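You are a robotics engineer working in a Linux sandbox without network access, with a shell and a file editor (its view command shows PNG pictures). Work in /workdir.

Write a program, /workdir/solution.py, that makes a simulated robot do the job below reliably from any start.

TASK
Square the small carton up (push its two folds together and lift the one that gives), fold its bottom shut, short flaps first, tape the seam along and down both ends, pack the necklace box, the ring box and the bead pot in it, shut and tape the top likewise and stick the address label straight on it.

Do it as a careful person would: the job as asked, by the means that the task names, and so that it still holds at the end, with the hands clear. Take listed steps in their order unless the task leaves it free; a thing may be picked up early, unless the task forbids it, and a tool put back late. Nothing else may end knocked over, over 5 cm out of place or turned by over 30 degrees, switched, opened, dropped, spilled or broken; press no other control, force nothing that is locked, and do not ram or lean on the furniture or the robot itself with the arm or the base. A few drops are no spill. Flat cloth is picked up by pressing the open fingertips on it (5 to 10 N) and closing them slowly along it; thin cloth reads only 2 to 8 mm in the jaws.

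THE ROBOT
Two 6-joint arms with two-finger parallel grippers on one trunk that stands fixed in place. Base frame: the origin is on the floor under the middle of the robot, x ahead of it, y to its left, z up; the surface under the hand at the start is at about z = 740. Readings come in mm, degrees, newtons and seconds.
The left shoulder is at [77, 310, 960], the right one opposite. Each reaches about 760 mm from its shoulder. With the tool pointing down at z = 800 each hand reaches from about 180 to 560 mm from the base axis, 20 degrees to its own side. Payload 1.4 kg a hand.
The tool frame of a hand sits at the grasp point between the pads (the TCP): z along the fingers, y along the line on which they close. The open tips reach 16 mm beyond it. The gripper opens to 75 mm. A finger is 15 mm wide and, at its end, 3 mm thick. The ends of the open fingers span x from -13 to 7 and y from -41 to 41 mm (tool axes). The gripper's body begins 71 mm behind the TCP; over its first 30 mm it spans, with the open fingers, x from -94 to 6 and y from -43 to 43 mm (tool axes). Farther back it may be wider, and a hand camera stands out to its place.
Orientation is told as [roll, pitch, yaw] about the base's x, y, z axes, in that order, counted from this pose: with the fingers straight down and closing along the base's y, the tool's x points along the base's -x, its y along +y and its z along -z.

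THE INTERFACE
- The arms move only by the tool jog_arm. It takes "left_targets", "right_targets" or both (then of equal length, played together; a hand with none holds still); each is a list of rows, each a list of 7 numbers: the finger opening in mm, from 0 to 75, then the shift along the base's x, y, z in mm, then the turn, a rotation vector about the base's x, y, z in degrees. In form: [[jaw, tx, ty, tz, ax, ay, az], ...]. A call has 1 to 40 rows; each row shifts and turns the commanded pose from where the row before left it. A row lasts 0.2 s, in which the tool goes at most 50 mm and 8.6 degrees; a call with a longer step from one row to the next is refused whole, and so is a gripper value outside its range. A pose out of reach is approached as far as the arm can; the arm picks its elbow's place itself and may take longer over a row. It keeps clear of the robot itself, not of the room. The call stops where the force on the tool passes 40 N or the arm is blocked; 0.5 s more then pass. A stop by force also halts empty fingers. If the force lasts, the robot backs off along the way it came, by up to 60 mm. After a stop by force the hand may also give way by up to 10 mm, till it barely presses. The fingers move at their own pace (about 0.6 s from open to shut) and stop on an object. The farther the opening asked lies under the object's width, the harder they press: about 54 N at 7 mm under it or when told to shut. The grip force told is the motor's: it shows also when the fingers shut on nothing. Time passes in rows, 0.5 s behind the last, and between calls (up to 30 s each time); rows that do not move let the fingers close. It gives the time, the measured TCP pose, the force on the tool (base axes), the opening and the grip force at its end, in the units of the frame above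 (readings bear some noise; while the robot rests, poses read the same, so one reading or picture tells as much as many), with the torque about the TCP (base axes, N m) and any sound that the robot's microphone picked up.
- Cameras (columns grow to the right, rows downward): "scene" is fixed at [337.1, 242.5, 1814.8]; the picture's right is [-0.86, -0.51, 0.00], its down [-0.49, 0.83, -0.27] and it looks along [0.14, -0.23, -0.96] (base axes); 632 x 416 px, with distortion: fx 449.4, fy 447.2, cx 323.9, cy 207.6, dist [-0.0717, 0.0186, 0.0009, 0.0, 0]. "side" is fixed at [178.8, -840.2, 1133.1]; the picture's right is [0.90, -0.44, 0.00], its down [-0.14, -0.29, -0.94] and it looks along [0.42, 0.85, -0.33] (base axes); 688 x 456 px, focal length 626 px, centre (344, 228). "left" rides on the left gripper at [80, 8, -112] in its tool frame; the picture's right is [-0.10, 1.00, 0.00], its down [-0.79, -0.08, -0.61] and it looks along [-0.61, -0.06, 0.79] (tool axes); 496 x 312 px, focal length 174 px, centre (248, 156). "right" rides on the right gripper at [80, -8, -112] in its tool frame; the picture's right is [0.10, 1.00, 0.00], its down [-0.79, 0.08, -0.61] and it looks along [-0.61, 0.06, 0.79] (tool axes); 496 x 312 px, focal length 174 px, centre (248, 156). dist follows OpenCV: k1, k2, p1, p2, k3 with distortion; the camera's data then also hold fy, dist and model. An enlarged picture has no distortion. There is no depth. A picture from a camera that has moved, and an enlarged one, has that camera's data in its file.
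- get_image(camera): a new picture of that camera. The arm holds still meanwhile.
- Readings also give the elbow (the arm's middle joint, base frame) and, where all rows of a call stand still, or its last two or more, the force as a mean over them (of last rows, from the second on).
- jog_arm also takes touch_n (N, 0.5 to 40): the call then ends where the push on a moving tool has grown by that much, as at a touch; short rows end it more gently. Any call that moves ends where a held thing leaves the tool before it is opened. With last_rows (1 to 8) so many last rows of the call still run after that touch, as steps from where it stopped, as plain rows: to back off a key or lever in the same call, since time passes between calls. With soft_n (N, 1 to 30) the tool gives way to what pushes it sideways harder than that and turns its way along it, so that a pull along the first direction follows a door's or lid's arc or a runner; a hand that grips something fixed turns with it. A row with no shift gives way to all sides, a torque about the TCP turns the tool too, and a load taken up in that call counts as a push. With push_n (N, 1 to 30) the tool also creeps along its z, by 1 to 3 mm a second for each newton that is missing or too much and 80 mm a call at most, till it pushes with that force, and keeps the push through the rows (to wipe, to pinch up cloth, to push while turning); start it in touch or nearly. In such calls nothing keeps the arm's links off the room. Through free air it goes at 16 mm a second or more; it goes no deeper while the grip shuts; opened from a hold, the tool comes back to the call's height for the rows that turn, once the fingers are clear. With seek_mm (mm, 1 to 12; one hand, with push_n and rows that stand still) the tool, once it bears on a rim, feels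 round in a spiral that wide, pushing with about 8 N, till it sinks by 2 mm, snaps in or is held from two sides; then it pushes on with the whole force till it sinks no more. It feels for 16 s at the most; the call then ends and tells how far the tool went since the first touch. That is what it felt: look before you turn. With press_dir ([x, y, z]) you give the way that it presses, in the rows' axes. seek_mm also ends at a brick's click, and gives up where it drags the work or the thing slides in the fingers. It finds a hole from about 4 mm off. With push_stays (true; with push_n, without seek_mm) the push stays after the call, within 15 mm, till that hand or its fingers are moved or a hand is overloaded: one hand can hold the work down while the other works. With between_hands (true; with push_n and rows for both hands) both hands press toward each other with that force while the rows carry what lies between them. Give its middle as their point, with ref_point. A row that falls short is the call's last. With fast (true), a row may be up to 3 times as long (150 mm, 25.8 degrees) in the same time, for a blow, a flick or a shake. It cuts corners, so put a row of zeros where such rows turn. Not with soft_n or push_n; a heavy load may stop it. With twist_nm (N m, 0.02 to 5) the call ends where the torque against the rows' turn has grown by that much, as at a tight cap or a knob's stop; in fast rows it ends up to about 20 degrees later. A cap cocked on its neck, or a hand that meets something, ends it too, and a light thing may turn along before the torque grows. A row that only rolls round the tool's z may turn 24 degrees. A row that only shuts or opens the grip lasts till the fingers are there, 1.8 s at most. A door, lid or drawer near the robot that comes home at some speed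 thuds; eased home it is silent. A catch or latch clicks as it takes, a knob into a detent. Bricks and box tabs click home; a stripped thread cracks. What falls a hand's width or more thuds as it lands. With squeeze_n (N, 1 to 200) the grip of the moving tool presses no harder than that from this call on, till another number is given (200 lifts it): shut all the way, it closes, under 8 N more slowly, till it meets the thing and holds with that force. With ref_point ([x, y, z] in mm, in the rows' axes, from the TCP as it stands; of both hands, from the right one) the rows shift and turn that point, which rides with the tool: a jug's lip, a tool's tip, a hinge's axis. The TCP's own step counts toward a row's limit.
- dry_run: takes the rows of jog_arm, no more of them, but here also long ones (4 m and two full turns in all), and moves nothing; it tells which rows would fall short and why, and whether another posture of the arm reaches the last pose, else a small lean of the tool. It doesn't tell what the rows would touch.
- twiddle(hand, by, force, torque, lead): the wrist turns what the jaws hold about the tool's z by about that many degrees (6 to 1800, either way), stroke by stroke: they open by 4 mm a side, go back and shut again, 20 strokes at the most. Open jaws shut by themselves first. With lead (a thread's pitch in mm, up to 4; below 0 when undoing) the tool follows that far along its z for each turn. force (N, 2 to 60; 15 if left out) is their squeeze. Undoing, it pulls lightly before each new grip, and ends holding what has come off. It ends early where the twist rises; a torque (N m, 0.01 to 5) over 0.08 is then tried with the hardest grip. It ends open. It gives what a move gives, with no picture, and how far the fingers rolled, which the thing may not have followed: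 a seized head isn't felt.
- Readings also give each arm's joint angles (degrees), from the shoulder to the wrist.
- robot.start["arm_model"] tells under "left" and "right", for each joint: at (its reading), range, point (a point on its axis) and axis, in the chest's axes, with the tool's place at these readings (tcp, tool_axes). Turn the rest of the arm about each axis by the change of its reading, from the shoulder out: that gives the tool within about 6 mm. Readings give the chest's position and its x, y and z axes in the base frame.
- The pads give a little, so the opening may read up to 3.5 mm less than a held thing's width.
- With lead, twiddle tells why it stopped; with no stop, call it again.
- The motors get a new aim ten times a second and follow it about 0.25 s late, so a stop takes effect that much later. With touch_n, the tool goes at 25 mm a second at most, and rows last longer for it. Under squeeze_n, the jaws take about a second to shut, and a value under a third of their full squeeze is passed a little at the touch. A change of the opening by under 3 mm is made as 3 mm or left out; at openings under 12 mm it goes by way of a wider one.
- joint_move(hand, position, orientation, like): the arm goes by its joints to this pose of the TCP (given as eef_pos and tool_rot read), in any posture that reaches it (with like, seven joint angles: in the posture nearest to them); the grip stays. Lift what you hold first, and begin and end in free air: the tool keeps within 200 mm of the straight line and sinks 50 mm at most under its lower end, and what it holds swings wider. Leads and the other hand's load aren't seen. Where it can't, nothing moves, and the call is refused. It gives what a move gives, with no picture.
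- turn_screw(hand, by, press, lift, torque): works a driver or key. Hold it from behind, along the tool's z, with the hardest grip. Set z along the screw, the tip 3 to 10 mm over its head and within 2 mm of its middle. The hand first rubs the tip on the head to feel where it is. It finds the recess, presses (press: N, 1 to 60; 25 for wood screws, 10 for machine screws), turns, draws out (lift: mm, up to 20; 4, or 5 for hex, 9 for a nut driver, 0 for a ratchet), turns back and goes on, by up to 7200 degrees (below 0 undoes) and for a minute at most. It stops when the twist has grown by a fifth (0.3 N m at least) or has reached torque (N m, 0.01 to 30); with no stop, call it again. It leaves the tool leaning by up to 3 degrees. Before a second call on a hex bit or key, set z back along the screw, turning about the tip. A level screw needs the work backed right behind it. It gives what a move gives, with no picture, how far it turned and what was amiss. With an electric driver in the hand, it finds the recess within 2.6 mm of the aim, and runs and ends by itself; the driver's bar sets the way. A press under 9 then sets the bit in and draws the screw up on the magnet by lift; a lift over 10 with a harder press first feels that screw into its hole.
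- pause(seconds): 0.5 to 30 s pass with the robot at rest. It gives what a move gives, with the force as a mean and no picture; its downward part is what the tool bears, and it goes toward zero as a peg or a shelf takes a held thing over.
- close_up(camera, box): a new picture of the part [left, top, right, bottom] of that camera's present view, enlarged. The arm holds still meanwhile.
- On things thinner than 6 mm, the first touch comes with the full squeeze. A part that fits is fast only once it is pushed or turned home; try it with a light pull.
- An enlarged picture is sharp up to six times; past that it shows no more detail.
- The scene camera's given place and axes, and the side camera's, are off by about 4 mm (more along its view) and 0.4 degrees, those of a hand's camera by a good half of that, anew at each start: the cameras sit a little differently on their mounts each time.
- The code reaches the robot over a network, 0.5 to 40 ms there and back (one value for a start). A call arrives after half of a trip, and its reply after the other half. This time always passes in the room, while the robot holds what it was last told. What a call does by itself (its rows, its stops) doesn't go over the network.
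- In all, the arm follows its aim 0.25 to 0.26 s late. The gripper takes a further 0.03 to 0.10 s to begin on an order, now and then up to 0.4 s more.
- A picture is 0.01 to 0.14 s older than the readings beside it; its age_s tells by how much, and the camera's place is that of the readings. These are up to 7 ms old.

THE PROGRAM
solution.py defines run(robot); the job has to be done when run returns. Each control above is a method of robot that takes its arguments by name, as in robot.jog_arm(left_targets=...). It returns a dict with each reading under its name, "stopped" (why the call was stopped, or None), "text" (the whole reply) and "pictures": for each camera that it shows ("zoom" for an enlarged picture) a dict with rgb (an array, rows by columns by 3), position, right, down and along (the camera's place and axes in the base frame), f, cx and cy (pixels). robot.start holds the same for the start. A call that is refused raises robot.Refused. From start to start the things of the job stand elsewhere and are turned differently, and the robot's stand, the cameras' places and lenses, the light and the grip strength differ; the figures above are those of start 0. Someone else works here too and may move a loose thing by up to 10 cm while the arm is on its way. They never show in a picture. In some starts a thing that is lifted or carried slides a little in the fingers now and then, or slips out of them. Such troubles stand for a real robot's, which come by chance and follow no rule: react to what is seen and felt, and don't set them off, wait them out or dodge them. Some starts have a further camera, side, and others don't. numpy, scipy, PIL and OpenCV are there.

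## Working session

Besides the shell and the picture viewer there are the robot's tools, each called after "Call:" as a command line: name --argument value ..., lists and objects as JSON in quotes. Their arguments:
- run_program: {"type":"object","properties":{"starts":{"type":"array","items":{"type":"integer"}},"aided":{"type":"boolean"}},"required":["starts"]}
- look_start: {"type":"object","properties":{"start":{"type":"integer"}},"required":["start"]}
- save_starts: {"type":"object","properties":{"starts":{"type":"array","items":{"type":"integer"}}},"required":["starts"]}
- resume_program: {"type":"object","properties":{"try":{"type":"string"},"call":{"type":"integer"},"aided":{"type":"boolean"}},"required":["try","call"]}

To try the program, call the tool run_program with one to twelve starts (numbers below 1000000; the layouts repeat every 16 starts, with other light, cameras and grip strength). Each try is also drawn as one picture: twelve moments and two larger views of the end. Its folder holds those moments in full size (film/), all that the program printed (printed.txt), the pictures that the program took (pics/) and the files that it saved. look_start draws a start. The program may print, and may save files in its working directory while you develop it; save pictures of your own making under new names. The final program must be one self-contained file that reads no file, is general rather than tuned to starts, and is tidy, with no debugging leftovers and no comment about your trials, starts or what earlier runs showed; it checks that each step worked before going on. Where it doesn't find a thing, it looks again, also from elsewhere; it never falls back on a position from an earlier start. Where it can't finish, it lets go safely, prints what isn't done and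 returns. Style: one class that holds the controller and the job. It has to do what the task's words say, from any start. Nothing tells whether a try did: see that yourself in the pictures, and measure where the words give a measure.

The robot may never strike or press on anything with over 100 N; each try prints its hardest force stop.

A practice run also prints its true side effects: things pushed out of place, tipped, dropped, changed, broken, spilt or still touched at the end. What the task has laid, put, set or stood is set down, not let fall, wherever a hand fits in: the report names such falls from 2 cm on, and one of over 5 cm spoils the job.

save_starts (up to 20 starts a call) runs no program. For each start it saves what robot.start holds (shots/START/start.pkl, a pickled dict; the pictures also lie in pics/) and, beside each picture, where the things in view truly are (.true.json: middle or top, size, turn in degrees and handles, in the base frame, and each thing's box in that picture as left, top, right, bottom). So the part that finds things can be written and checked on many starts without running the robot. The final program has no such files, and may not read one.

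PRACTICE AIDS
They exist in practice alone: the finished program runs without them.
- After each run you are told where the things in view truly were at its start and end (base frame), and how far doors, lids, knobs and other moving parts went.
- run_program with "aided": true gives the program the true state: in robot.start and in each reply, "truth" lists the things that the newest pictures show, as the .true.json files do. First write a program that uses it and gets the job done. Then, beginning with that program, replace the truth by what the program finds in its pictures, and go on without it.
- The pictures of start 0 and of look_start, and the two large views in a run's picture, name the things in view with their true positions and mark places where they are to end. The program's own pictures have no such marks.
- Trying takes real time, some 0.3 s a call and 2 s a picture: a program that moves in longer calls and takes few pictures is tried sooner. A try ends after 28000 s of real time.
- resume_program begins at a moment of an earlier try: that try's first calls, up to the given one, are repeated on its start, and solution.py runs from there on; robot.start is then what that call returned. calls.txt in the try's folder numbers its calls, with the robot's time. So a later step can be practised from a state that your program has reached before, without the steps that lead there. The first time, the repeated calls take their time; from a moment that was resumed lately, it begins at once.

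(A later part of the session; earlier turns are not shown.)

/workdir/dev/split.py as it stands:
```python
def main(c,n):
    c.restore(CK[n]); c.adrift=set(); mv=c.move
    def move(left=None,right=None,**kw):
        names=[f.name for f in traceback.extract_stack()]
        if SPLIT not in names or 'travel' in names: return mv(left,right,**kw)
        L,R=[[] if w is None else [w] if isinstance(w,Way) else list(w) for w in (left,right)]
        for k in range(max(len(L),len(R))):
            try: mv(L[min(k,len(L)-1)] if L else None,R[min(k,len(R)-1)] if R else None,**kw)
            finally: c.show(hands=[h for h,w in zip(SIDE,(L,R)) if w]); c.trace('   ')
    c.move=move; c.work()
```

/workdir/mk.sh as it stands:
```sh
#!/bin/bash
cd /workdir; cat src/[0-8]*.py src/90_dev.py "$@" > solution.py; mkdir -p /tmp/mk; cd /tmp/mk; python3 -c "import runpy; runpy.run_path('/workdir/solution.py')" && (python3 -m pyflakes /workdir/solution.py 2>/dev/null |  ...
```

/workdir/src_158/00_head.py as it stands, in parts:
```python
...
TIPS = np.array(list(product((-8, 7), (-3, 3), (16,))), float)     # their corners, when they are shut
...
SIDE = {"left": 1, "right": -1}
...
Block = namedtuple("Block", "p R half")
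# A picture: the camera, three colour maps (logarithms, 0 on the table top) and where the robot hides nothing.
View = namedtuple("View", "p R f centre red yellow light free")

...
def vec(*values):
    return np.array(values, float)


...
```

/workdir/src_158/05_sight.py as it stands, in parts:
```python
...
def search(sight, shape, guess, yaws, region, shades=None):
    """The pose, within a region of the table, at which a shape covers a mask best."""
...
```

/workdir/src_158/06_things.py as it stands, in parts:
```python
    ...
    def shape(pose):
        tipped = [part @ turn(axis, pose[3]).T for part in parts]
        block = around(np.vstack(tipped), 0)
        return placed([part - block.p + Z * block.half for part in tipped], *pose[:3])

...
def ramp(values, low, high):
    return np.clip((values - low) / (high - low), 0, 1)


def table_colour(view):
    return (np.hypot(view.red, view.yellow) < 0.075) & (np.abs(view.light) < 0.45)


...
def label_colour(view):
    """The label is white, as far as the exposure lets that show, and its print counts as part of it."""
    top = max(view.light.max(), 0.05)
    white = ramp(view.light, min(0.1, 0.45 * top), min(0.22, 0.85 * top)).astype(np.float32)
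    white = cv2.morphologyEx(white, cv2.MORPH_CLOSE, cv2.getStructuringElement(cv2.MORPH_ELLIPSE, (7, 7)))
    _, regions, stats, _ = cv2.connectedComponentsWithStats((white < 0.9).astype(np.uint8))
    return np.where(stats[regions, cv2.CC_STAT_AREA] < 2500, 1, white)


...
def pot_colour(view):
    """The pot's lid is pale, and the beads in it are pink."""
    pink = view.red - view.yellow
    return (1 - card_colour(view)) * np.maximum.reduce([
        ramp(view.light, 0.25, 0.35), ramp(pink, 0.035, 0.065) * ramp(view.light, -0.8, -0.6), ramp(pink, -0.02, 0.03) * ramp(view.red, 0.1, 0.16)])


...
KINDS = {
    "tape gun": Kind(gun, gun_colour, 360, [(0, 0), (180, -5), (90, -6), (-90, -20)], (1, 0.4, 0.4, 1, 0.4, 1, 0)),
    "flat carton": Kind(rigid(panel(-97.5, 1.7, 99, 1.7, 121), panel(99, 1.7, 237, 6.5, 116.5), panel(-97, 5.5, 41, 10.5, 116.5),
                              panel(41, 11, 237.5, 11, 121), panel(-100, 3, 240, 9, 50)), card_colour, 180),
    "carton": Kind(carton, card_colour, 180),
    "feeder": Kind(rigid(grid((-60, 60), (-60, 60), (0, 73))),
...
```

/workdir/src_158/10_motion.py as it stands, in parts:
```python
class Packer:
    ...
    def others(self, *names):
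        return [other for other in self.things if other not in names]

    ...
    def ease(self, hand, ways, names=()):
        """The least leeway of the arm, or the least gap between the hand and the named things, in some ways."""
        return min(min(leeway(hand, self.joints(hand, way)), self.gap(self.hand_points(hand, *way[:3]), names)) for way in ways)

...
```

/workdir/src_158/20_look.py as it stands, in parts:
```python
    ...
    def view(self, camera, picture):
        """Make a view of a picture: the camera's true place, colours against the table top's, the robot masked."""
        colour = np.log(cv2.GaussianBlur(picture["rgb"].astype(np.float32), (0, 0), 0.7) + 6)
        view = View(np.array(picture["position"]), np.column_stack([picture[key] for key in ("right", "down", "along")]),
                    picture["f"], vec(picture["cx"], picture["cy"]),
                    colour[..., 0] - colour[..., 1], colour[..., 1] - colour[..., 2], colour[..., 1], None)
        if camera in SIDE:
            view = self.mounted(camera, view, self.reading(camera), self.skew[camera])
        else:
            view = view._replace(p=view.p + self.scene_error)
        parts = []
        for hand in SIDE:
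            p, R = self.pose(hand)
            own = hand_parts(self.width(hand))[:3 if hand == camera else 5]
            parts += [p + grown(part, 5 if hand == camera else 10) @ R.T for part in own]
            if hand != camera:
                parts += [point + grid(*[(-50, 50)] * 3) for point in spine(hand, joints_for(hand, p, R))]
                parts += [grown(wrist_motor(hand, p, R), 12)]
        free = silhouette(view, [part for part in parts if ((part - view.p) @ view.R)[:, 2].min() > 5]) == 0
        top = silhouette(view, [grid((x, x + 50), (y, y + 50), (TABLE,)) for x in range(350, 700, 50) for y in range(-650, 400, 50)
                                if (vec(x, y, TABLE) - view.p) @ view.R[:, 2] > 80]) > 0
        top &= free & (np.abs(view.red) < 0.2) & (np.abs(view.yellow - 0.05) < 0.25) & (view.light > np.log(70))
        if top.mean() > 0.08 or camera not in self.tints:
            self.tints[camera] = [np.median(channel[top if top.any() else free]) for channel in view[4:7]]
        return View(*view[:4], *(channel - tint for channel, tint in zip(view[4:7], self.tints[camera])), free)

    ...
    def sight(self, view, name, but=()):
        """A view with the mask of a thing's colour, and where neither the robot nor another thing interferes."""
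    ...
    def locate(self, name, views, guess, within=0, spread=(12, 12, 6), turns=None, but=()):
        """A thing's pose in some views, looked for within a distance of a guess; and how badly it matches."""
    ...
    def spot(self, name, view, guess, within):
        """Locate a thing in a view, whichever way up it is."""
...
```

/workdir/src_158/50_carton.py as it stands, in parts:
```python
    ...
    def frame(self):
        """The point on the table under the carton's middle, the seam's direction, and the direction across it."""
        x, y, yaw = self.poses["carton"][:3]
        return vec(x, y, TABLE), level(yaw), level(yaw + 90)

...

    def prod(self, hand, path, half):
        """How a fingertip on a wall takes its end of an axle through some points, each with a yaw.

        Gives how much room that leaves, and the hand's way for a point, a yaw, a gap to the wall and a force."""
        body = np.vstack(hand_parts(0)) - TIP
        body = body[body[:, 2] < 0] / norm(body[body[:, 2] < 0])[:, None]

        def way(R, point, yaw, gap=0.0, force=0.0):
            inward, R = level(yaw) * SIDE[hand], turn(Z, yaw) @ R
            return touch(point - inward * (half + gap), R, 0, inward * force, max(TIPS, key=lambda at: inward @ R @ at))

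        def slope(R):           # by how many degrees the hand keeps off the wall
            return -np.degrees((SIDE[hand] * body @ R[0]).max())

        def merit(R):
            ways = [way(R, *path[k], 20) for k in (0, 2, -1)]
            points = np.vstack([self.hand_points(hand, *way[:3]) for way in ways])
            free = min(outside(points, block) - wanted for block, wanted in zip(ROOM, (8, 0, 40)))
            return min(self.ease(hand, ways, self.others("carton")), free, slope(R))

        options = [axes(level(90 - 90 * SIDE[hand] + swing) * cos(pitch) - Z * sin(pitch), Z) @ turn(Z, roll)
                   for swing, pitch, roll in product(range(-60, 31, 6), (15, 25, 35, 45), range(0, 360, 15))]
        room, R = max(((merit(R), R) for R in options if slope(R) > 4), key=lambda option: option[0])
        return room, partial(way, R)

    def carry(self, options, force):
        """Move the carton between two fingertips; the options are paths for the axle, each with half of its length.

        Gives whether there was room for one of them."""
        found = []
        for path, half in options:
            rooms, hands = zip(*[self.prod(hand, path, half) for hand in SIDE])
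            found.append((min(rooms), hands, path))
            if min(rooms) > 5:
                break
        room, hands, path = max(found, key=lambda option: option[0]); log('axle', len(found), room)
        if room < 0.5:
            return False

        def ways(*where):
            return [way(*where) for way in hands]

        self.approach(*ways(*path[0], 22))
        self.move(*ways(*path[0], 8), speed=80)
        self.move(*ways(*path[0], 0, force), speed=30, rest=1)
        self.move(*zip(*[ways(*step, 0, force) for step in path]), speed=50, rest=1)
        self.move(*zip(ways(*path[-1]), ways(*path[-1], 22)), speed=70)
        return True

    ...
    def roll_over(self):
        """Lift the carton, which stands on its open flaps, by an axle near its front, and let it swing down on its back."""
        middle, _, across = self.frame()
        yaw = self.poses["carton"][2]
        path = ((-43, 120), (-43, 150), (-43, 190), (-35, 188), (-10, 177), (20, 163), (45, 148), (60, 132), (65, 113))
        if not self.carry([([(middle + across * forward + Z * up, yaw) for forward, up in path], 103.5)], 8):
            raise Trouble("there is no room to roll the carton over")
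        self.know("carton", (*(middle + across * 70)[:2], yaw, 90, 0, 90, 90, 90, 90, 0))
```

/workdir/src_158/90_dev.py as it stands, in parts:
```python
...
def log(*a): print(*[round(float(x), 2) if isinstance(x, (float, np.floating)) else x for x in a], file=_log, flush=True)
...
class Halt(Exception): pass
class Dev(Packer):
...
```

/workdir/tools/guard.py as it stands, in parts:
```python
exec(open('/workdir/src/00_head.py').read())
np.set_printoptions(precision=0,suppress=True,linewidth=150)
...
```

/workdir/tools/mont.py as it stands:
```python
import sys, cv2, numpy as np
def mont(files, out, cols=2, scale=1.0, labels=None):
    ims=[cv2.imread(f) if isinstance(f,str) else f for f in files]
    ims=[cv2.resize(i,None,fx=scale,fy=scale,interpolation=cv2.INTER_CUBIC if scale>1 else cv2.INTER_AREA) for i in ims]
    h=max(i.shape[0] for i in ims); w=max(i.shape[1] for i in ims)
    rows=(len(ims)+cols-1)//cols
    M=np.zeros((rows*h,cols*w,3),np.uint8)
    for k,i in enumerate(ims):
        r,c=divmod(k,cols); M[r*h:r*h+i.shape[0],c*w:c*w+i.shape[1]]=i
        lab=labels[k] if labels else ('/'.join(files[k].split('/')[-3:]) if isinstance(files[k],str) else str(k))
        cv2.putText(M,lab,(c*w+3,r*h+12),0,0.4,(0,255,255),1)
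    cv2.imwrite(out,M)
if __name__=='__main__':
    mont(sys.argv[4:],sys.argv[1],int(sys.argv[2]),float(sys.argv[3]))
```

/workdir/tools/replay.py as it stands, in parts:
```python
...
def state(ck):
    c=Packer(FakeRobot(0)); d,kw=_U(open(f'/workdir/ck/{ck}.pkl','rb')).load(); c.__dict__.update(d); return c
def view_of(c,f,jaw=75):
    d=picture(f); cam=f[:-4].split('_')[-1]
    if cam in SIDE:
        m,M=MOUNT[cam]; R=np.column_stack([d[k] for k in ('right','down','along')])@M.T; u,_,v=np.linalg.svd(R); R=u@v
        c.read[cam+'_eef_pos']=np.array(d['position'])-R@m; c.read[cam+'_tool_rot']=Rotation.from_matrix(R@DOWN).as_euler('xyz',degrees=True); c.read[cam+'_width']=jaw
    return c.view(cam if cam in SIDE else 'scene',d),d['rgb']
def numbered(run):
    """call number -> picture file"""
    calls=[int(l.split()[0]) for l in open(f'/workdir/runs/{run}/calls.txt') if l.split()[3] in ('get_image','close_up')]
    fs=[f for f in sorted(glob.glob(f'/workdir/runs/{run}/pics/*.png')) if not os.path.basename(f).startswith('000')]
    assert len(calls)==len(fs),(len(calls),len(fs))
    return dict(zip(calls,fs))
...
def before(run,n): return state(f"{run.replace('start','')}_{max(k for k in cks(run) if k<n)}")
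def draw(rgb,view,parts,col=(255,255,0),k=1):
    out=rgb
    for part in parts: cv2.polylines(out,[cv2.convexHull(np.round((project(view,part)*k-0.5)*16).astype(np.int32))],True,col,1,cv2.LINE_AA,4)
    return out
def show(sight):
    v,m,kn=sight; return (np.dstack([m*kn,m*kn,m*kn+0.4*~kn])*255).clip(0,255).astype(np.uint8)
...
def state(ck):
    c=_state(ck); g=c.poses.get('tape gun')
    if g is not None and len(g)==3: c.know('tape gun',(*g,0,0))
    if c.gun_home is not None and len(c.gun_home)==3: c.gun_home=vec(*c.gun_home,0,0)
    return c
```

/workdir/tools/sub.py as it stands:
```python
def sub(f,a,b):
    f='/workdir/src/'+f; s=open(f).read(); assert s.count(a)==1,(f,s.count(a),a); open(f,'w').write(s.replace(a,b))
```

```bash
cd /workdir; f(){ grep -v 't#' runs/158_start$1/log.txt | grep -vE '^confirm [0-9]{1,2}$|heard: rip$|^bend' | sed 's/ wall None.*//' | cut -c1-200; }; f 103 | grep -E 'STEP|m#|other|flaps' | head -44; echo; f 108 | grep -B6 -A6 TROUBLE
```

```text
STEP #0 0s find all things
STEP #42 82s lay the tape gun ready
STEP #63 111s square the carton up
   m#112 0.02 [ 482 -138  -71   90    8    0    0    0    0    0] 
STEP #113 243s stand the carton with its bottom up
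   m#123 0.06 [ 470 -171  -53    0  -20    0    0    0   -3    0] 
STEP #124 269s fold the bottom's right flap
   m#133 0.05 [ 478 -179  -53    0   -5    0   70    0   -3    0] 
STEP #134 300s fold the bottom's left flap
   m#143 0.04 [ 469 -157  -51    0   -4   70   70    0   -3    0] 
STEP #144 332s fold the bottom's far flap
   m#162 0.04 [ 467 -160  -51    0   -5   85   85    0   38    0] 
STEP #163 373s fold the bottom's near flap
   m#176 0.06 [ 470 -158  -49    0   -3   85   85   38   38    0] 
STEP #177 400s slide the carton to where it can tape the bottom
   m#187 0.04 [ 439 -110  -38    0   -4   85   85   38   38    0] 
STEP #188 433s tape the bottom
   m#271 0.03 [ 437 -112  -38    0   -2   90   90   90   90    0] 
   m#279 0.03 [ 437 -112  -38    0   -2   90   90   90   90    0] 
STEP #280 577s slide the carton to where it can roll the carton over
   m#290 0.02 [ 425 -192  -56    0   -2   90   90   90   90    0] 
STEP #291 616s roll the carton over
   other [ 505.3 -134.9  -56.7    0.    -0.8   90.    90.    90.    90.     0. ] 0.03 against [ 536.8 -128.9  -57.1   90.    -9.9   90.    90.    90.    90.     0. ] 0.11
   m#301 0.03 [ 505 -135  -57    0   -1   90   90   90   90    0] 
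STEP #302 654s slide the carton to where it can roll the carton over
   m#312 0.02 [ 429 -194  -57    0   -2   90   90   90   90    0] 
STEP #313 688s roll the carton over
   other [ 511.1 -137.2  -58.5    0.     0.    90.    90.    90.    90.     0. ] 0.03 against [ 534.3 -118.3  -59.1   90.     5.9   90.    90.    90.    90.     0. ] 0.11
   m#323 0.03 [ 511 -137  -59    0    0   90   90   90   90    0] 
STEP #324 726s slide the carton to where it can roll the carton over
   m#334 0.02 [ 428 -194  -56    0   -2   90   90   90   90    0] 
STEP #335 760s roll the carton over
   other [ 510.  -135.6  -56.3    0.    -0.3   90.    90.    90.    90.     0. ] 0.03 against [ 533.7 -119.   -57.4   90.     2.1   90.    90.    90.    90.     0. ] 0.12
   m#345 0.03 [ 510 -136  -56    0    0   90   90   90   90    0] 
STEP #346 797s slide the carton to where it can roll the carton over
   m#356 0.03 [ 429 -193  -57    0   -1   90   90   90   90    0] 
STEP #357 831s roll the carton over
   other [ 517.4 -136.3  -55.3    0.    -0.7   90.    90.    90.    90.     0. ] 0.03 against [ 539.  -115.   -55.8   90.     6.2   90.    90.    90.    90.     0. ] 0.11
   m#367 0.03 [ 517 -136  -55    0   -1   90   90   90   90    0] 
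STEP #368 868s slide the carton to where it can roll the carton over
   m#378 0.03 [ 434 -193  -54    0   -1   90   90   90   90    0] 
STEP #379 901s roll the carton over
   other [ 491.9 -149.6  -58.2    0.     0.1   90.    90.    90.    90.     0. ] 0.03 against [ 523.4 -144.8  -57.4   90.   -11.1   90.    90.    90.    90.     0. ] 0.11
   m#389 0.03 [ 492 -150  -58    0    0   90   90   90   90    0] 

axle 1 7.01
   m#467 0.03 [ 445 -108  -37    0    0   85   85   38   38   90] 
STEP #468 1009s tape the top
seen tape gun [ 455.  -562.5   21.1    0.     0. ] 0.02
seen tape gun [ 454.1 -563.    21.     0.     0. ] 0.02
   !#487 stopped in row 5 (left hand): the arm was blocked (hand on something outside); the commanded pose is now the measured one
TROUBLE #487 an arm was stopped (stopped in row 5 (left hand): the arm was blocked (hand on something outside); the commanded pose is now the measured one) ['tape:1867', 'tape_seam:1829', 'go:595', 'm
   m#504 0.03 [ 436 -105  -41    0    0   85   85   38   38   90] 
STEP #505 1081s tape the top
seen tape gun [ 453.5 -567.2   21.2    0.     0. ] 0.02
seen tape gun [ 452.2 -568.8   20.9    0.     0. ] 0.02
   !#577 heard: snap
   m#592 0.02 [ 436 -106  -41    0    0   90   90   90   90   90] 
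```

```bash
cd /workdir; cat > /tmp/t4.py <<'EOF'
exec(open('/workdir/tools/replay.py').read())
r='158_start112'; N=numbered(r); c=state('158_112_331'); print(c.poses['tape gun'], [k for k in N if 296<k<332])
T=[]
c=state('158_112_300')
for n in [k for k in N if 300<k<331]:
    v,rgb=view_of(c,N[n]); rgb=rgb.copy()
    if 'zoom' in N[n] and n<303:
        for rest in KINDS['tape gun'].rests: print(n,c.locate('tape gun',[v],(450,-100,0,*rest),1500))
        T.append(cv2.resize(show(c.sight(v,'tape gun')),(496,312)))
    T.append(cv2.resize(rgb,(496,312)))
T=T[:12]; T+=[0*T[0]]*(-len(T)%3)
cv2.imwrite('/workdir/view/a.png',np.vstack([np.hstack(T[i:i+3]) for i in range(0,len(T),3)])[...,::-1])
EOF
python3 /tmp/t4.py
```

```text
[ 615.3 -624.1    4.2   90.    -6. ] [299, 300, 301, 303, 307, 310, 313, 316, 319, 322, 325, 328, 330, 331]
301 (array([ 381.8,   72. , -109.3,    0. ,    0. ]), 1.0)
301 (array([ 490.6, -524.2,  123.7,  180. ,   -5. ]), np.float32(1.1288579))
301 (array([ 383.8,  100.1, -105.7,   90. ,   -6. ]), 1.0)
301 (array([ 380.5,  100. , -105.1,  -90. ,  -20. ]), 1.0)
```

View /workdir/view/a.png

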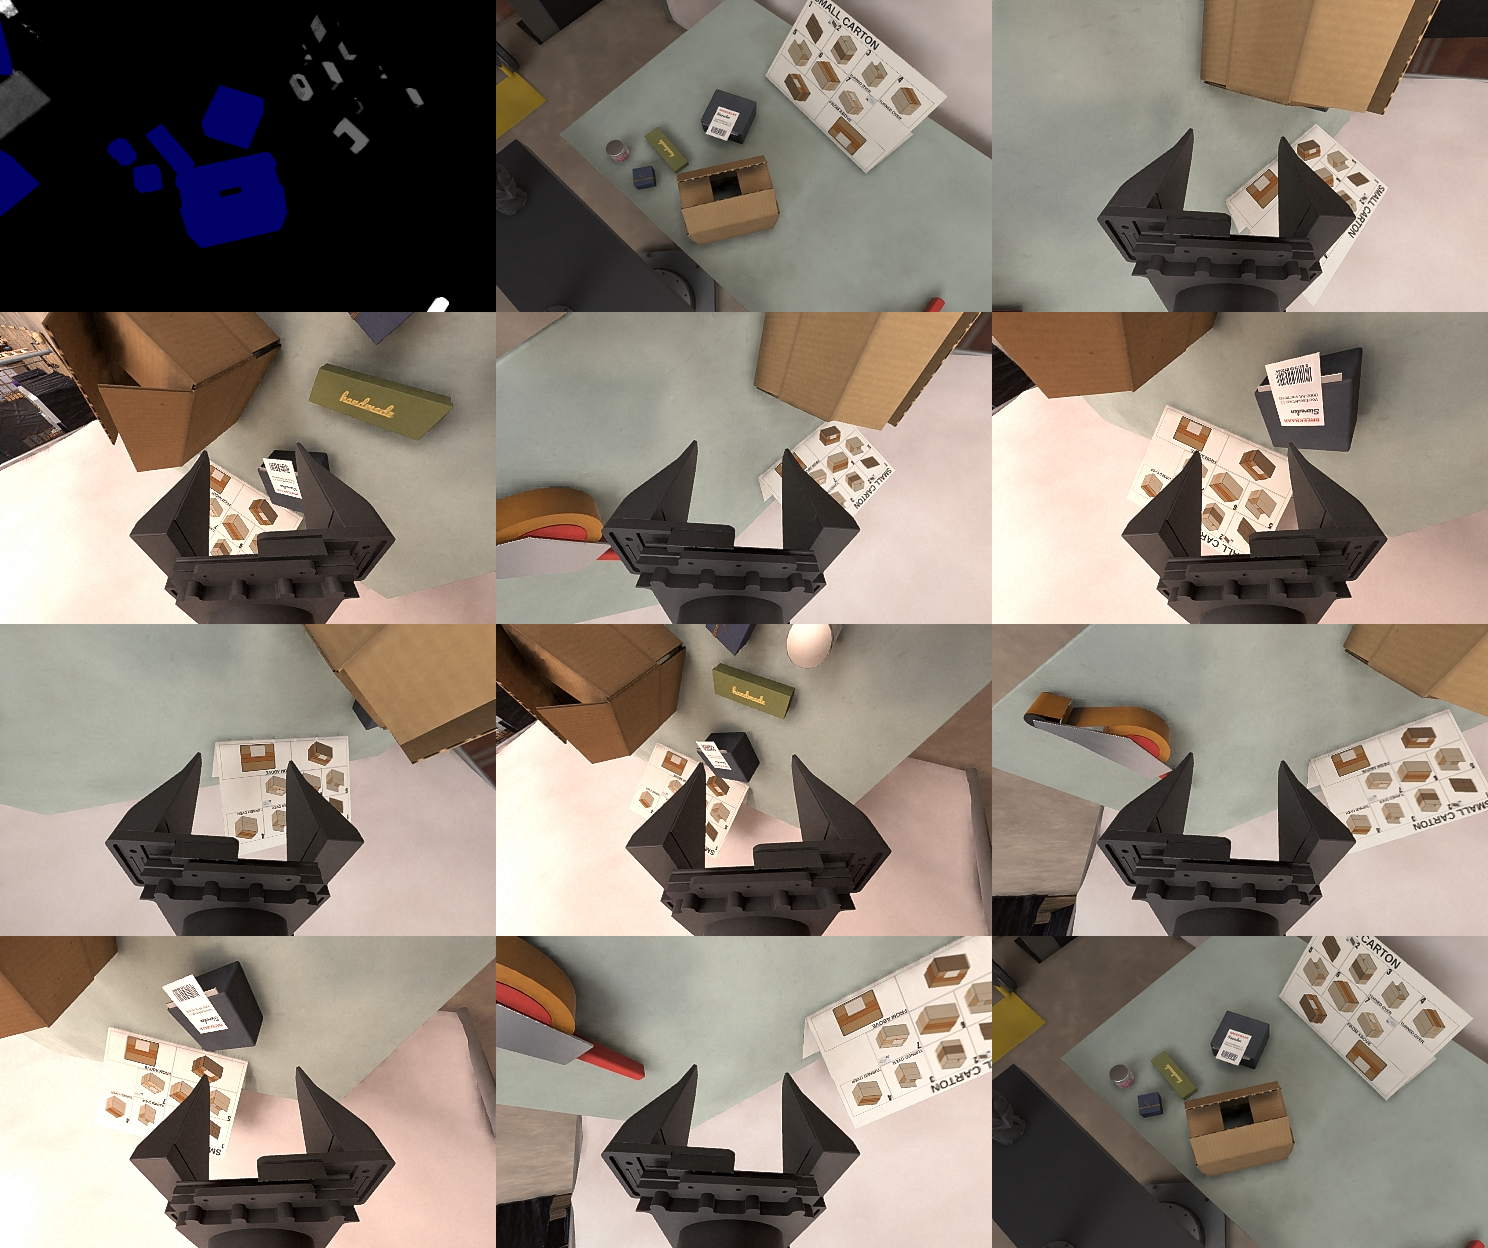

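```bash
cd /workdir; grep -cE 'STEP.*s roll the' runs/158_start*/log.txt runs/153_start*/log.txt | tr '\n' ' '; cat > dev/a.py <<'EOF'
CK={'103':'158_103_291','108':'158_108_468'}
STOP[0]='s'
SPLIT='carry'
_ns=Dev.next_step
def _once(self,seen=[]):
    if seen: log('halt'); raise Halt()
    seen.append(1); STOP[0]=None; return _ns(self)
Dev.next_step=_once
EOF
./mk.sh dev/a.py dev/split.py
```

```text
runs/158_start103/log.txt:12 runs/158_start104/log.txt:1 runs/158_start105/log.txt:1 runs/158_start106/log.txt:1 runs/158_start107/log.txt:1 runs/158_start108/log.txt:1 runs/158_start109/log.txt:1 runs/158_start110/log.txt:1 runs/158_start111/log.txt:1 runs/158_start112/log.txt:0 runs/158_start113/log.txt:1 runs/158_start114/log.txt:1 runs/153_start100/log.txt:1 runs/153_start101/log.txt:1 runs/153_start102/log.txt:1 runs/153_start91/log.txt:1 runs/153_start92/log.txt:0 runs/153_start93/log.txt:0 runs/153_start94/log.txt:1 runs/153_start95/log.txt:1 runs/153_start96/log.txt:1 runs/153_start97/log.txt:1 runs/153_start98/log.txt:1 runs/153_start99/log.txt:1 built
```

Call:
resume_program --try "158_start103" --call 291 --aided true

```text
start 103: the program ran to its end; ended at 662 s after 33 calls; force stops 0; side effects: none; picture: runs/159_start103/film.png
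truly, at the start (base frame, mm): small carton middle [447.0, -38.0, 742.0], turned 1.0 degrees; necklace box middle [479.0, 248.0, 753.0], turned 76.0 degrees; small carton inside top [447.0, -83.0, 813.0], turned 1.0 degrees; ring box middle [379.0, 146.0, 758.0], turned -175.0 degrees; bead pot middle [358.0, 219.0, 767.0], turned -178.0 degrees; address label middle [604.0, 238.0, 815.0], turned -122.0 degrees; small carton left bottom flap middle [418.0, -121.0, 748.0], turned to 0.0 degrees (shut 90.0, open 0.0); small carton left wall middle [416.0, -39.0, 748.0], turned to 2.0 degrees (shut 90.0, open 0.0); small carton front bottom flap middle [448.0, -124.0, 742.0], turned to 0.0 degrees (shut 90.0, open 0.0); small carton left top flap middle [415.0, 44.0, 748.0], turned to 0.0 degrees (shut 90.0, open 0.0); small carton front top flap middle [445.0, 48.0, 742.0], turned to 0.0 degrees (shut 90.0, open 0.0); small carton back bottom flap middle [588.0, -122.0, 751.0], turned to 0.0 degrees (shut 90.0, open 0.0); small carton back wall middle [586.0, -35.0, 751.0], turned to 178.0 degrees (shut 90.0, open 0.0); small carton right bottom flap middle [618.0, -117.0, 744.0], turned to -0.0 degrees (shut 90.0, open 0.0); small carton back top flap middle [585.0, 51.0, 751.0], turned to 0.0 degrees (shut 90.0, open 0.0); label feeder middle [636.0, 217.0, 777.0], turned -122.0 degrees
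truly, at the end (base frame, mm): small carton middle [457.0, -177.0, 861.0], turned -54.0 degrees; necklace box middle [479.0, 248.0, 753.0], turned 76.0 degrees; small carton inside top [515.0, -135.0, 906.0], turned -54.0 degrees; ring box middle [379.0, 146.0, 758.0], turned -175.0 degrees; bead pot middle [358.0, 219.0, 767.0], turned -178.0 degrees; address label middle [604.0, 238.0, 815.0], turned -122.0 degrees; red tape gun middle [489.0, -569.0, 769.0], turned 26.0 degrees
truly, parts that move: small carton left bottom flap turns from 90 (shut) to 0 (open) degrees: 0 at the start, 0 to 134 on the way, 89.9 at the end; small carton left wall turns from 90 (shut) to 0 (open) degrees: 2 at the start, 2 to 135 on the way, 89.3 at the end; small carton front bottom flap turns from 90 (shut) to 0 (open) degrees: 0 at the start, -0.9 to 90.3 on the way, 90.3 at the end; small carton left top flap turns from 90 (shut) to 0 (open) degrees: 0 at the start, 0 to 0 on the way, -0 at the end; small carton front top flap turns from 90 (shut) to 0 (open) degrees: 0 at the start, 0 to 2.1 on the way, 0.3 at the end; small carton back bottom flap turns from 90 (shut) to 0 (open) degrees: 0 at the start, -17.7 to 90.3 on the way, 90.3 at the end; small carton back wall turns from 90 (shut) to 0 (open) degrees: 178 at the start, 45 to 178 on the way, 90.7 at the end; small carton right bottom flap turns from 90 (shut) to 0 (open) degrees: -0 at the start, -0.1 to 131.8 on the way, 89.9 at the end
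```

```bash
cd /workdir; grep -v wall runs/159_start103/log.txt | cut -c1-200; python3 tools/mont.py view/a.png 5 0.5 $(ls runs/159_start103/pics/*zoom*.png | tail -17 | head -15)
```

```text
STEP #291 616s roll the carton over
axle 1 10.3
confirm 0
#295  l tip=[ 321.2 -122.1  865.9] err=[0.3 3.6 1.5] dr=0.4 F=[ 0.4 -1.4 -0.4] want=[0. 0. 0.] w=0.0 q=[ 49.  30. 133. -55.  54. -40.]
#295  r tip=[ 448.8 -312.   850.3] err=[-3.9 -0.2 -2.9] dr=0.6 F=[-2.2  2.3  1.6] want=[0. 0. 0.] w=0.0 q=[-28.  53.  92.  64.  31.  74.]
#297  l tip=[ 329.1 -130.6  873.2] err=[3.6 1.6 8.8] dr=2.1 F=[ 5.3 -7.6 -0.7] want=[ 4.5 -6.6  0. ] w=0.0 q=[ 49.  31. 131. -56.  55. -40.]
#297  r tip=[ 445.6 -305.1  850.8] err=[-2.6  0.1 -2.3] dr=0.4 F=[-5.7  7.1  1.4] want=[-4.5  6.6  0. ] w=0.0 q=[-28.  51.  95.  61.  31.  75.]
#299  l tip=[ 329.1 -130.7  873.2] err=[3.6 1.5 8.8] dr=2.1 F=[ 4.9 -8.2 -1.1] want=[ 4.5 -6.6  0. ] w=0.0 q=[ 49.  31. 131. -56.  55. -40.]
#299  r tip=[ 445.7 -305.2  850.8] err=[-2.5 -0.  -2.3] dr=0.4 F=[-5.9  6.7 -0.1] want=[-4.5  6.6  0. ] w=0.0 q=[-28.  51.  95.  61.  31.  75.]
#301  l tip=[ 327.2 -128.6  889.1] err=[ 1.8  3.7 -5.3] dr=0.4 F=[ 4.7 -6.2  0.7] want=[ 4.5 -6.6  0. ] w=0.0 q=[ 49.  26. 131. -48.  54. -40.]
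#301  r tip=[ 444.  -303.6  878.7] err=[-4.2  1.6 -4.5] dr=1.1 F=[-4.3  6.8  1.2] want=[-4.5  6.6  0. ] w=0.0 q=[-28.  47.  95.  66.  31.  75.]
#303  l tip=[ 326.5 -128.9  928.6] err=[ 1.   3.4 -5.8] dr=0.2 F=[ 2.5 -3.8  2.1] want=[ 4.5 -6.6  0. ] w=0.0 q=[ 49.  19. 128. -39.  54. -40.]
#303  r tip=[ 444.4 -302.8  917.8] err=[-3.8  2.3 -5.4] dr=0.8 F=[-2.8  5.6  1. ] want=[-4.5  6.6  0. ] w=0.0 q=[-27.  42.  94.  72.  31.  75.]
#305  l tip=[ 331.4 -124.9  929.3] err=[-0.7  2.9 -3.1] dr=0.4 F=[ 4.5 -6.8  0.2] want=[ 4.5 -6.6  0. ] w=0.0 q=[ 48.  19. 128. -39.  53. -40.]
#305  r tip=[ 449.6 -298.9  918.5] err=[-5.3  1.8 -2.7] dr=1.0 F=[-3.1  5.7  0.6] want=[-4.5  6.6  0. ] w=0.0 q=[-27.  42.  93.  71.  31.  77.]
#307  l tip=[ 350.9 -112.1  920.6] err=[-1.9  1.6 -0.8] dr=0.5 F=[ 4.9 -5.9  1.5] want=[ 4.5 -6.6  0. ] w=0.0 q=[ 44.  21. 127. -39.  49. -42.]
#307  r tip=[ 469.9 -284.9  910.8] err=[-5.6  1.7  0.6] dr=0.8 F=[-3.3  5.6 -0.6] want=[-4.5  6.6  0. ] w=0.0 q=[-23.  44.  91.  66.  29.  83.]
#309  l tip=[374.5 -95.3 905.9] err=[-3.1  1.6 -1.5] dr=0.6 F=[ 4.3 -4.8  0.3] want=[ 4.5 -6.6  0. ] w=0.0 q=[ 40.  24. 126. -39.  45. -44.]
#309  r tip=[ 494.5 -266.9  895.9] err=[-5.9  2.8 -0.3] dr=0.5 F=[-1.6  4.9  0.3] want=[-4.5  6.6  0. ] w=0.0 q=[-20.  47.  90.  57.  28.  91.]
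#311  l tip=[394.7 -81.8 890.8] err=[-3.6  1.  -1.6] dr=0.3 F=[ 4.8 -6.3 -0.3] want=[ 4.5 -6.6  0. ] w=0.0 q=[ 36.  28. 125. -40.  42. -46.]
#311  r tip=[ 515.8 -252.4  880.4] err=[-5.2  3.2 -0.8] dr=0.7 F=[-3.9  5.1  1. ] want=[-4.5  6.6  0. ] w=0.0 q=[-17.  50.  87.  51.  28.  98.]
#313  l tip=[408.1 -74.5 880. ] err=[-2.6 -0.2  3.6] dr=0.7 F=[ 7.  -7.5 -1.5] want=[ 4.5 -6.6  0. ] w=0.0 q=[ 34.  31. 124. -43.  40. -47.]
#313  r tip=[ 528.5 -245.6  865.4] err=[-4.9  1.6  0.2] dr=0.6 F=[-1.2  4.  -0.3] want=[-4.5  6.6  0. ] w=0.0 q=[-15.  53.  85.  47.  27. 101.]
#315  l tip=[414.3 -75.1 871.4] err=[-0.5 -3.6 14. ] dr=2.7 F=[ 5.6 -7.  -1.8] want=[ 4.5 -6.6  0. ] w=0.0 q=[ 33.  34. 123. -46.  38. -48.]
#315  r tip=[ 535.  -245.3  850.1] err=[-2.5 -0.9  3.9] dr=0.4 F=[-2.1  5.5 -0.4] want=[-4.5  6.6  0. ] w=0.0 q=[-15.  56.  84.  43.  27. 102.]
#317  l tip=[414.7 -70.3 859.6] err=[-0.1  1.3  2.2] dr=0.5 F=[-0.3 -0.1 -1.2] want=[0. 0. 0.] w=0.0 q=[ 33.  35. 123. -45.  39. -48.]
#317  r tip=[ 535.9 -247.9  848.9] err=[-1.6 -3.5  2.7] dr=0.7 F=[ 3.  -2.5 -1.4] want=[0. 0. 0.] w=0.0 q=[-15.  56.  84.  42.  27. 103.]
#319  l tip=[402.8 -52.1 854.1] err=[ 0.4  1.3 -3.3] dr=0.7 F=[-2.9  1.2  1.1] want=[0. 0. 0.] w=0.0 q=[ 32.  33. 128. -46.  38. -49.]
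#319  r tip=[ 547.2 -261.3  850.2] err=[-2.7  1.2  4.1] dr=0.5 F=[ 2.5 -2.7 -0. ] want=[0. 0. 0.] w=0.0 q=[-17.  59.  76.  50.  27.  99.]
   other [ 511.7 -134.2  -53.8    0.    -1.4   90.    90.    90.    90.     0. ] 0.03 against [ 542.4 -128.   -55.8   90.    -9.2   90.    90.    90.    90.     0. ] 0.12
halt
END cpu 5.63
```

View /workdir/view/a.png

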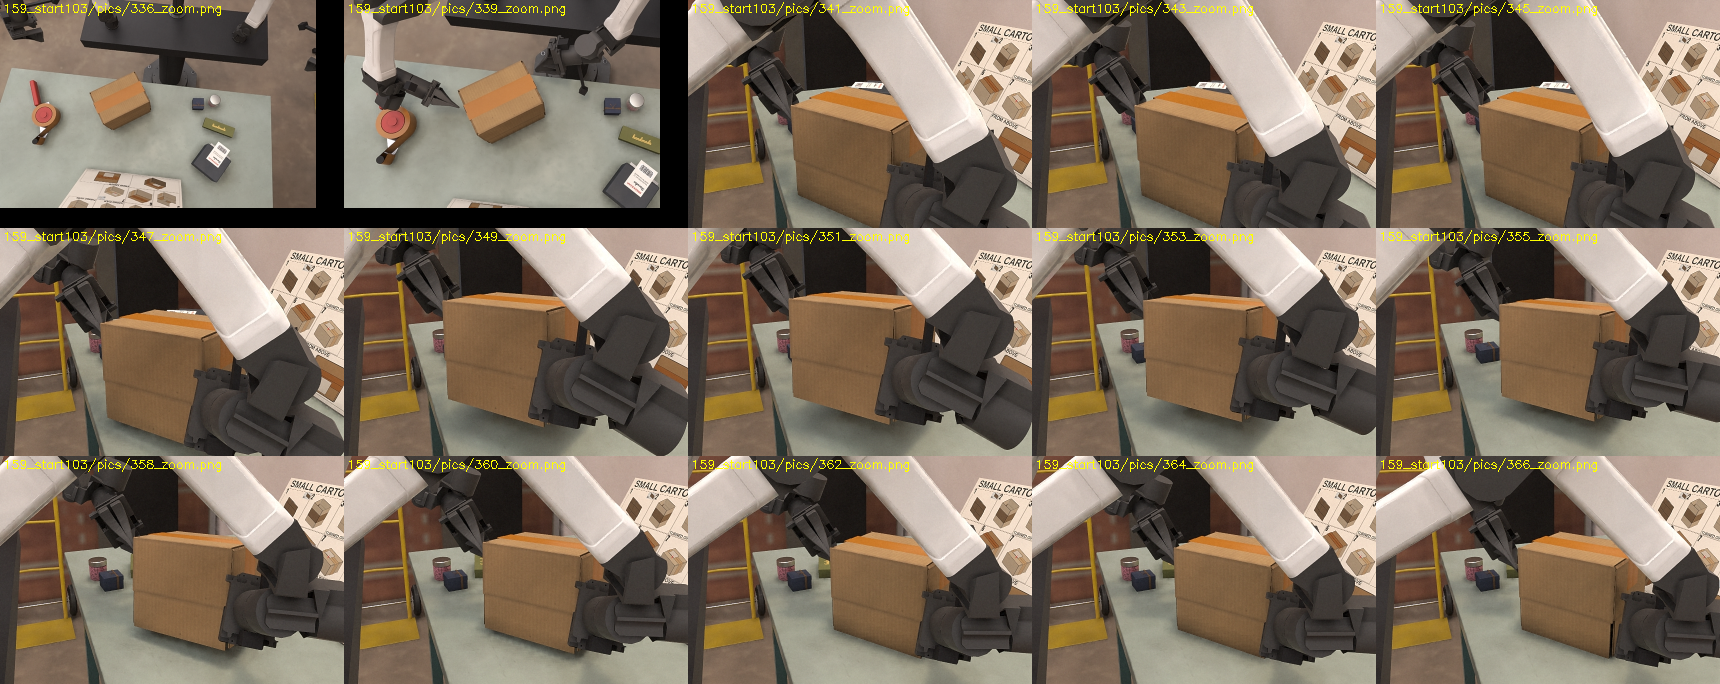

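```bash
cd /workdir; cat > /tmp/t5.py <<'EOF'
exec(open('/workdir/tools/replay.py').read())
import re,sys
for d in sorted(glob.glob(f'/workdir/runs/{sys.argv[1]}_start*')):
    r=os.path.basename(d); ns=re.findall(r'STEP #(\d+) \d+s roll the',open(d+'/log.txt').read())
    for n in ns[:3]+ns[3:][-1:]:
        c=state(f"{r.replace('start','')}_{n}"); middle,seam,across=c.frame(); yaw=c.poses['carton'][2]
        path=[(middle+across*f+Z*u,yaw) for f,u in ((-43,120),(-43,150),(-43,190),(-35,188),(-10,177),(20,163),(45,148),(60,132),(65,113))]
        out=[]
        for h in SIDE:
            room,way=c.prod(h,path,103.5); R=way(*path[0]).R; dd=TIPS@R.T@(seam*SIDE[h]); out+=[h[0],round(room,1),np.sort(dd.max()-dd)[1:],(seam*SIDE[h])@R*10]
        print(r,n,*out,flush=True)
EOF
python3 /tmp/t5.py 153 > /tmp/a.txt & python3 /tmp/t5.py 158; wait; cat /tmp/a.txt
```

```text
158_start103 291 l 23.0 [0.8 3.3 4.1] [0.6 5.5 8.4] r 10.3 [1.2 4.7 6. ] [ 0.8 -7.9  6.1]
158_start103 313 l 23.0 [0.8 3.3 4.1] [0.6 5.5 8.4] r 10.8 [1.2 4.7 6. ] [ 0.8 -7.9  6.1]
158_start103 335 l 23.0 [0.8 3.3 4.1] [0.6 5.5 8.4] r 9.7 [1.2 4.7 6. ] [ 0.8 -7.9  6.1]
158_start103 533 l 23.0 [0.8 3.3 4.1] [0.6 5.5 8.4] r 11.3 [4.2 4.5 8.7] [ 2.8 -7.4  6.1]
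158_start104 305 l 23.0 [0.8 3.3 4.1] [0.6 5.5 8.4] r 10.8 [1.2 4.7 6. ] [ 0.8 -7.9  6.1]
158_start105 331 l 23.0 [0.8 3.3 4.1] [0.6 5.5 8.4] r 10.0 [1.2 4.7 6. ] [ 0.8 -7.9  6.1]
158_start106 345 l 23.0 [0.8 3.3 4.1] [0.6 5.5 8.4] r 6.8 [2.7 4.9 7.6] [ 1.8 -8.2  5.5]
158_start107 305 l 23.0 [0.8 3.3 4.1] [0.6 5.5 8.4] r 6.8 [2.7 4.9 7.6] [ 1.8 -8.2  5.5]
158_start108 285 l 23.0 [0.8 3.3 4.1] [0.6 5.5 8.4] r 8.3 [1.2 4.7 6. ] [ 0.8 -7.9  6.1]
158_start109 339 l 23.0 [0.8 3.3 4.1] [0.6 5.5 8.4] r 6.8 [2.7 4.9 7.6] [ 1.8 -8.2  5.5]
158_start110 347 l 22.4 [0.  2.8 2.8] [-0.   4.7  8.8] r 5.9 [3.7 4.9 8.6] [ 2.5 -8.1  5.3]
158_start111 330 l 23.0 [0.8 3.3 4.1] [0.6 5.5 8.4] r 6.8 [2.7 4.9 7.6] [ 1.8 -8.2  5.5]
158_start113 368 l 22.1 [1.7 3.7 5.4] [1.1 6.1 7.8] r 9.7 [1.2 4.7 6. ] [ 0.8 -7.9  6.1]
158_start114 278 l 23.0 [0.8 3.3 4.1] [0.6 5.5 8.4] r 7.1 [2.3 4.9 7.1] [ 1.5 -8.1  5.7]
153_start100 341 l 24.4 [2.9 3.1 6. ] [2.  5.1 8.4] r 11.0 [4.2 4.5 8.7] [ 2.8 -7.4  6.1]
153_start101 281 l 23.0 [0.8 3.3 4.1] [0.6 5.5 8.4] r 6.8 [2.7 4.9 7.6] [ 1.8 -8.2  5.5]
153_start102 321 l 23.0 [0.8 3.3 4.1] [0.6 5.5 8.4] r 10.8 [1.2 4.7 6. ] [ 0.8 -7.9  6.1]
153_start91 355 l 23.0 [0.8 3.3 4.1] [0.6 5.5 8.4] r 7.0 [1.2 4.7 6. ] [ 0.8 -7.9  6.1]
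153_start94 344 l 23.0 [0.8 3.3 4.1] [0.6 5.5 8.4] r 5.4 [0.5 5.1 5.5] [ 0.3 -8.5  5.3]
153_start95 323 l 22.1 [1.7 3.7 5.4] [1.1 6.1 7.8] r 6.8 [2.7 4.9 7.6] [ 1.8 -8.2  5.5]
153_start96 331 l 23.0 [0.8 3.3 4.1] [0.6 5.5 8.4] r 9.6 [1.2 4.7 6. ] [ 0.8 -7.9  6.1]
153_start97 318 l 22.1 [1.7 3.7 5.4] [1.1 6.1 7.8] r 8.1 [1.2 4.7 6. ] [ 0.8 -7.9  6.1]
153_start98 285 l 23.0 [0.8 3.3 4.1] [0.6 5.5 8.4] r 7.2 [2.3 4.9 7.1] [ 1.5 -8.1  5.7]
153_start99 328 l 23.0 [0.8 3.3 4.1] [0.6 5.5 8.4] r 8.0 [1.2 4.7 6. ] [ 0.8 -7.9  6.1]
```

```bash
cd /workdir; cat > /tmp/e6.py <<'EOF'
exec(open('/workdir/tools/sub.py').read())
sub('50_carton.py','''    def prod(self, hand, path, half):
        """How a fingertip on a wall takes its end of an axle through some points, each with a yaw.
''','''    def prod(self, hand, path, half, pivot=False):
        """How a fingertip on a wall takes its end of an axle through some points, each with a yaw; a pivot touches with one corner only.
''')
sub('50_carton.py','''            return min(self.ease(hand, ways, self.others("carton")), free, slope(R))
''','''            pointed = 2.5 * np.diff(np.sort(SIDE[hand] * TIPS @ R[0]))[-1] if pivot else free
            return min(self.ease(hand, ways, self.others("carton")), free, slope(R), pointed)
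''')
sub('50_carton.py','def carry(self, options, force):','def carry(self, options, force, pivot=False):')
sub('50_carton.py','self.prod(hand, path, half) for hand in SIDE','self.prod(hand, path, half, pivot) for hand in SIDE')
sub('50_carton.py','103.5)], 8):','103.5)], 8, pivot=True):')
# exposure
sub('00_head.py','''# A picture: the camera, three colour maps (logarithms, 0 on the table top) and where the robot hides nothing.
View = namedtuple("View", "p R f centre red yellow light free")''','''# A picture: the camera, three colour maps (logarithms, 0 on the table top), where the robot hides nothing,
# and the greatest light that it can show.
View = namedtuple("View", "p R f centre red yellow light free glare", defaults=(None, 1.0))''')
sub('20_look.py','colour[..., 1], None)','colour[..., 1])')
sub('20_look.py','''        return View(*view[:4], *(channel - tint for channel, tint in zip(view[4:7], self.tints[camera])), free)''',
'''        red, yellow, light = (channel - tint for channel, tint in zip(view[4:7], self.tints[camera]))
        return View(*view[:4], red, yellow, light, free, np.log(255 + 6) - self.tints[camera][2])''')
sub('06_things.py','''    top = max(view.light.max(), 0.05)
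    white = ramp(view.light, min(0.1, 0.45 * top), min(0.22, 0.85 * top)).astype(np.float32)
    white = cv2.morphologyEx(white, cv2.MORPH_CLOSE, cv2.getStructuringElement(cv2.MORPH_ELLIPSE, (7, 7)))
    _, regions, stats, _ = cv2.connectedComponentsWithStats((white < 0.9).astype(np.uint8))
    return np.where(stats[regions, cv2.CC_STAT_AREA] < 2500, 1, white)
''','''    white = cv2.morphologyEx(paler(view, 0.1, 0.22), cv2.MORPH_CLOSE, cv2.getStructuringElement(cv2.MORPH_ELLIPSE, (7, 7)))
    return np.where(patch_size(white < 0.9) < 2500, 1, white)
''')
sub('06_things.py','''    """The label is white, as far as the exposure lets that show, and its print counts as part of it."""''','''    """The label is white, and its print counts as part of it."""''')
sub('06_things.py','''def table_colour(view):''','''def patch_size(mask):
    """For each pixel of a mask, how many pixels its patch has."""
    _, patches, stats, _ = cv2.connectedComponentsWithStats(mask.astype(np.uint8))
    return stats[patches, cv2.CC_STAT_AREA]


def paler(view, low, high):
    """What is paler than the table top, as far as the exposure lets that show; glare on the table itself is left out."""
    pale = ramp(view.light, min(low, view.glare - 0.09), min(high, view.glare - 0.02)).astype(np.float32)
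    return pale if view.glare > 0.2 else pale * (cv2.erode((pale > 0.5) * patch_size(pale > 0.5).astype(np.float32), None) < 20000)


def table_colour(view):''')
sub('06_things.py','ramp(view.light, 0.25, 0.35), ramp(pink','paler(view, 0.25, 0.35), ramp(pink')
EOF
python3 /tmp/e6.py; python3 /tmp/t5.py 158 | cut -c1-120 | head -8; python3 - <<'EOF'
import re
s=open('/workdir/src/06_things.py').read()
a=s.index('def paler'); b=s.index('def table_colour')
open('/workdir/src/06_things.py','w').write(s[:a]+'''def paler(view, low, high):
    """What is paler than the table top, as far as the exposure lets that show; glare on the table itself is left out."""
    pale = ramp(view.light, min(low, view.glare - 0.09), min(high, view.glare - 0.02)).astype(np.float32)
    glaring = (pale > 0) & (patch_size(pale > 0) > 0.1 * pale.size)
    return pale * ~glaring


'''+s[b:])
EOF
cat > /tmp/t2.py <<'EOF'
exec(open('/workdir/tools/replay.py').read())
import re
T=[]
for r in ('158_start106','158_start107','137_start83','137_start89'):
    N=numbered(r); L=open(f'/workdir/runs/{r}/log.txt').read(); n0=int(re.search(r'STEP #(\d+) \d+s pack the bead',L).group(1)) if 'pack the bead' in L else None
    if not n0: continue
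    for n in [k for k in N if k>n0 and 'zoom' not in N[k]][:6 if '158' in r else 3]:
        c=before(r,n); v,rgb=view_of(c,N[n]); rgb=rgb.copy(); pose,mis=c.spot('bead pot',v,c.poses['bead pot'],130) if 'bead pot' in c.poses else (vec(0,0,0,0),9)
        print(r,n,N[n][-9:],round(v.glare,2),c.poses.get('bead pot'),pose,round(mis,2))
        m=pot_colour(v); T.append(np.hstack([draw(rgb,v,KINDS['bead pot'].shape(pose),(255,0,0))[20:260,128:368],(np.dstack([m]*3)*255).astype(np.uint8)[20:260,128:368]]))
T+=[0*T[0]]*(-len(T)%3)
cv2.imwrite('/workdir/view/a.png',np.vstack([np.hstack(T[i:i+3]) for i in range(0,len(T),3)])[...,::-1])
EOF
python3 /tmp/t2.py
```

```text
158_start103 291 l 23.0 [0.8 3.3 4.1] [0.6 5.5 8.4] r 10.3 [1.2 4.7 6. ] [ 0.8 -7.9  6.1]
158_start103 313 l 23.0 [0.8 3.3 4.1] [0.6 5.5 8.4] r 10.8 [1.2 4.7 6. ] [ 0.8 -7.9  6.1]
158_start103 335 l 23.0 [0.8 3.3 4.1] [0.6 5.5 8.4] r 9.7 [1.2 4.7 6. ] [ 0.8 -7.9  6.1]
158_start103 533 l 23.0 [0.8 3.3 4.1] [0.6 5.5 8.4] r 11.3 [4.2 4.5 8.7] [ 2.8 -7.4  6.1]
158_start104 305 l 23.0 [0.8 3.3 4.1] [0.6 5.5 8.4] r 10.8 [1.2 4.7 6. ] [ 0.8 -7.9  6.1]
158_start105 331 l 23.0 [0.8 3.3 4.1] [0.6 5.5 8.4] r 10.0 [1.2 4.7 6. ] [ 0.8 -7.9  6.1]
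158_start106 345 l 23.0 [0.8 3.3 4.1] [0.6 5.5 8.4] r 6.8 [2.7 4.9 7.6] [ 1.8 -8.2  5.5]
158_start107 305 l 23.0 [0.8 3.3 4.1] [0.6 5.5 8.4] r 6.8 [2.7 4.9 7.6] [ 1.8 -8.2  5.5]
158_start106 447 right.png 0.01 [351.5 140.   -7.2   0. ] [342.1 145.9 -15.9   0. ] 0.14
158_start106 452 _left.png 0.25 [351.5 140.   -7.2   0. ] [338.8 143.6   5.2   0. ] 0.22
158_start106 454 right.png 0.02 [351.5 140.   -7.2   0. ] [344.6 145.   -7.    0. ] 0.19
158_start106 459 _left.png 0.3 [351.5 140.   -7.2   0. ] [340.1 144.6 -12.8   0. ] 0.23
158_start106 461 right.png 0.02 [351.5 140.   -7.2   0. ] [340.1 145.5 -12.1   0. ] 0.09
158_start106 466 _left.png 0.2 [351.5 140.   -7.2   0. ] [340.2 144.9  -9.3   0. ] 0.22
158_start107 408 _left.png 0.45 [414.8 206.9  -5.8   0. ] [406.2 214.4   0.8   0. ] 0.17
158_start107 410 _left.png 0.43 [414.8 206.9  -5.8   0. ] [406.  214.5  -8.1   0. ] 0.17
158_start107 414 _left.png 0.44 [414.8 206.9  -5.8   0. ] [406.  215.2 -10.3   0. ] 0.22
158_start107 427 right.png 0.09 [414.8 206.9  -5.8   0. ] [376.9  31.2 -92.9  90. ] 0.46
158_start107 432 right.png 0.18 [414.8 206.9  -5.8   0. ] [389.  233.9  -5.8   0. ] 1.0
158_start107 444 right.png 0.05 [414.8 206.9  -5.8   0. ] [414.8 206.9  -5.8   0. ] 1.0
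```

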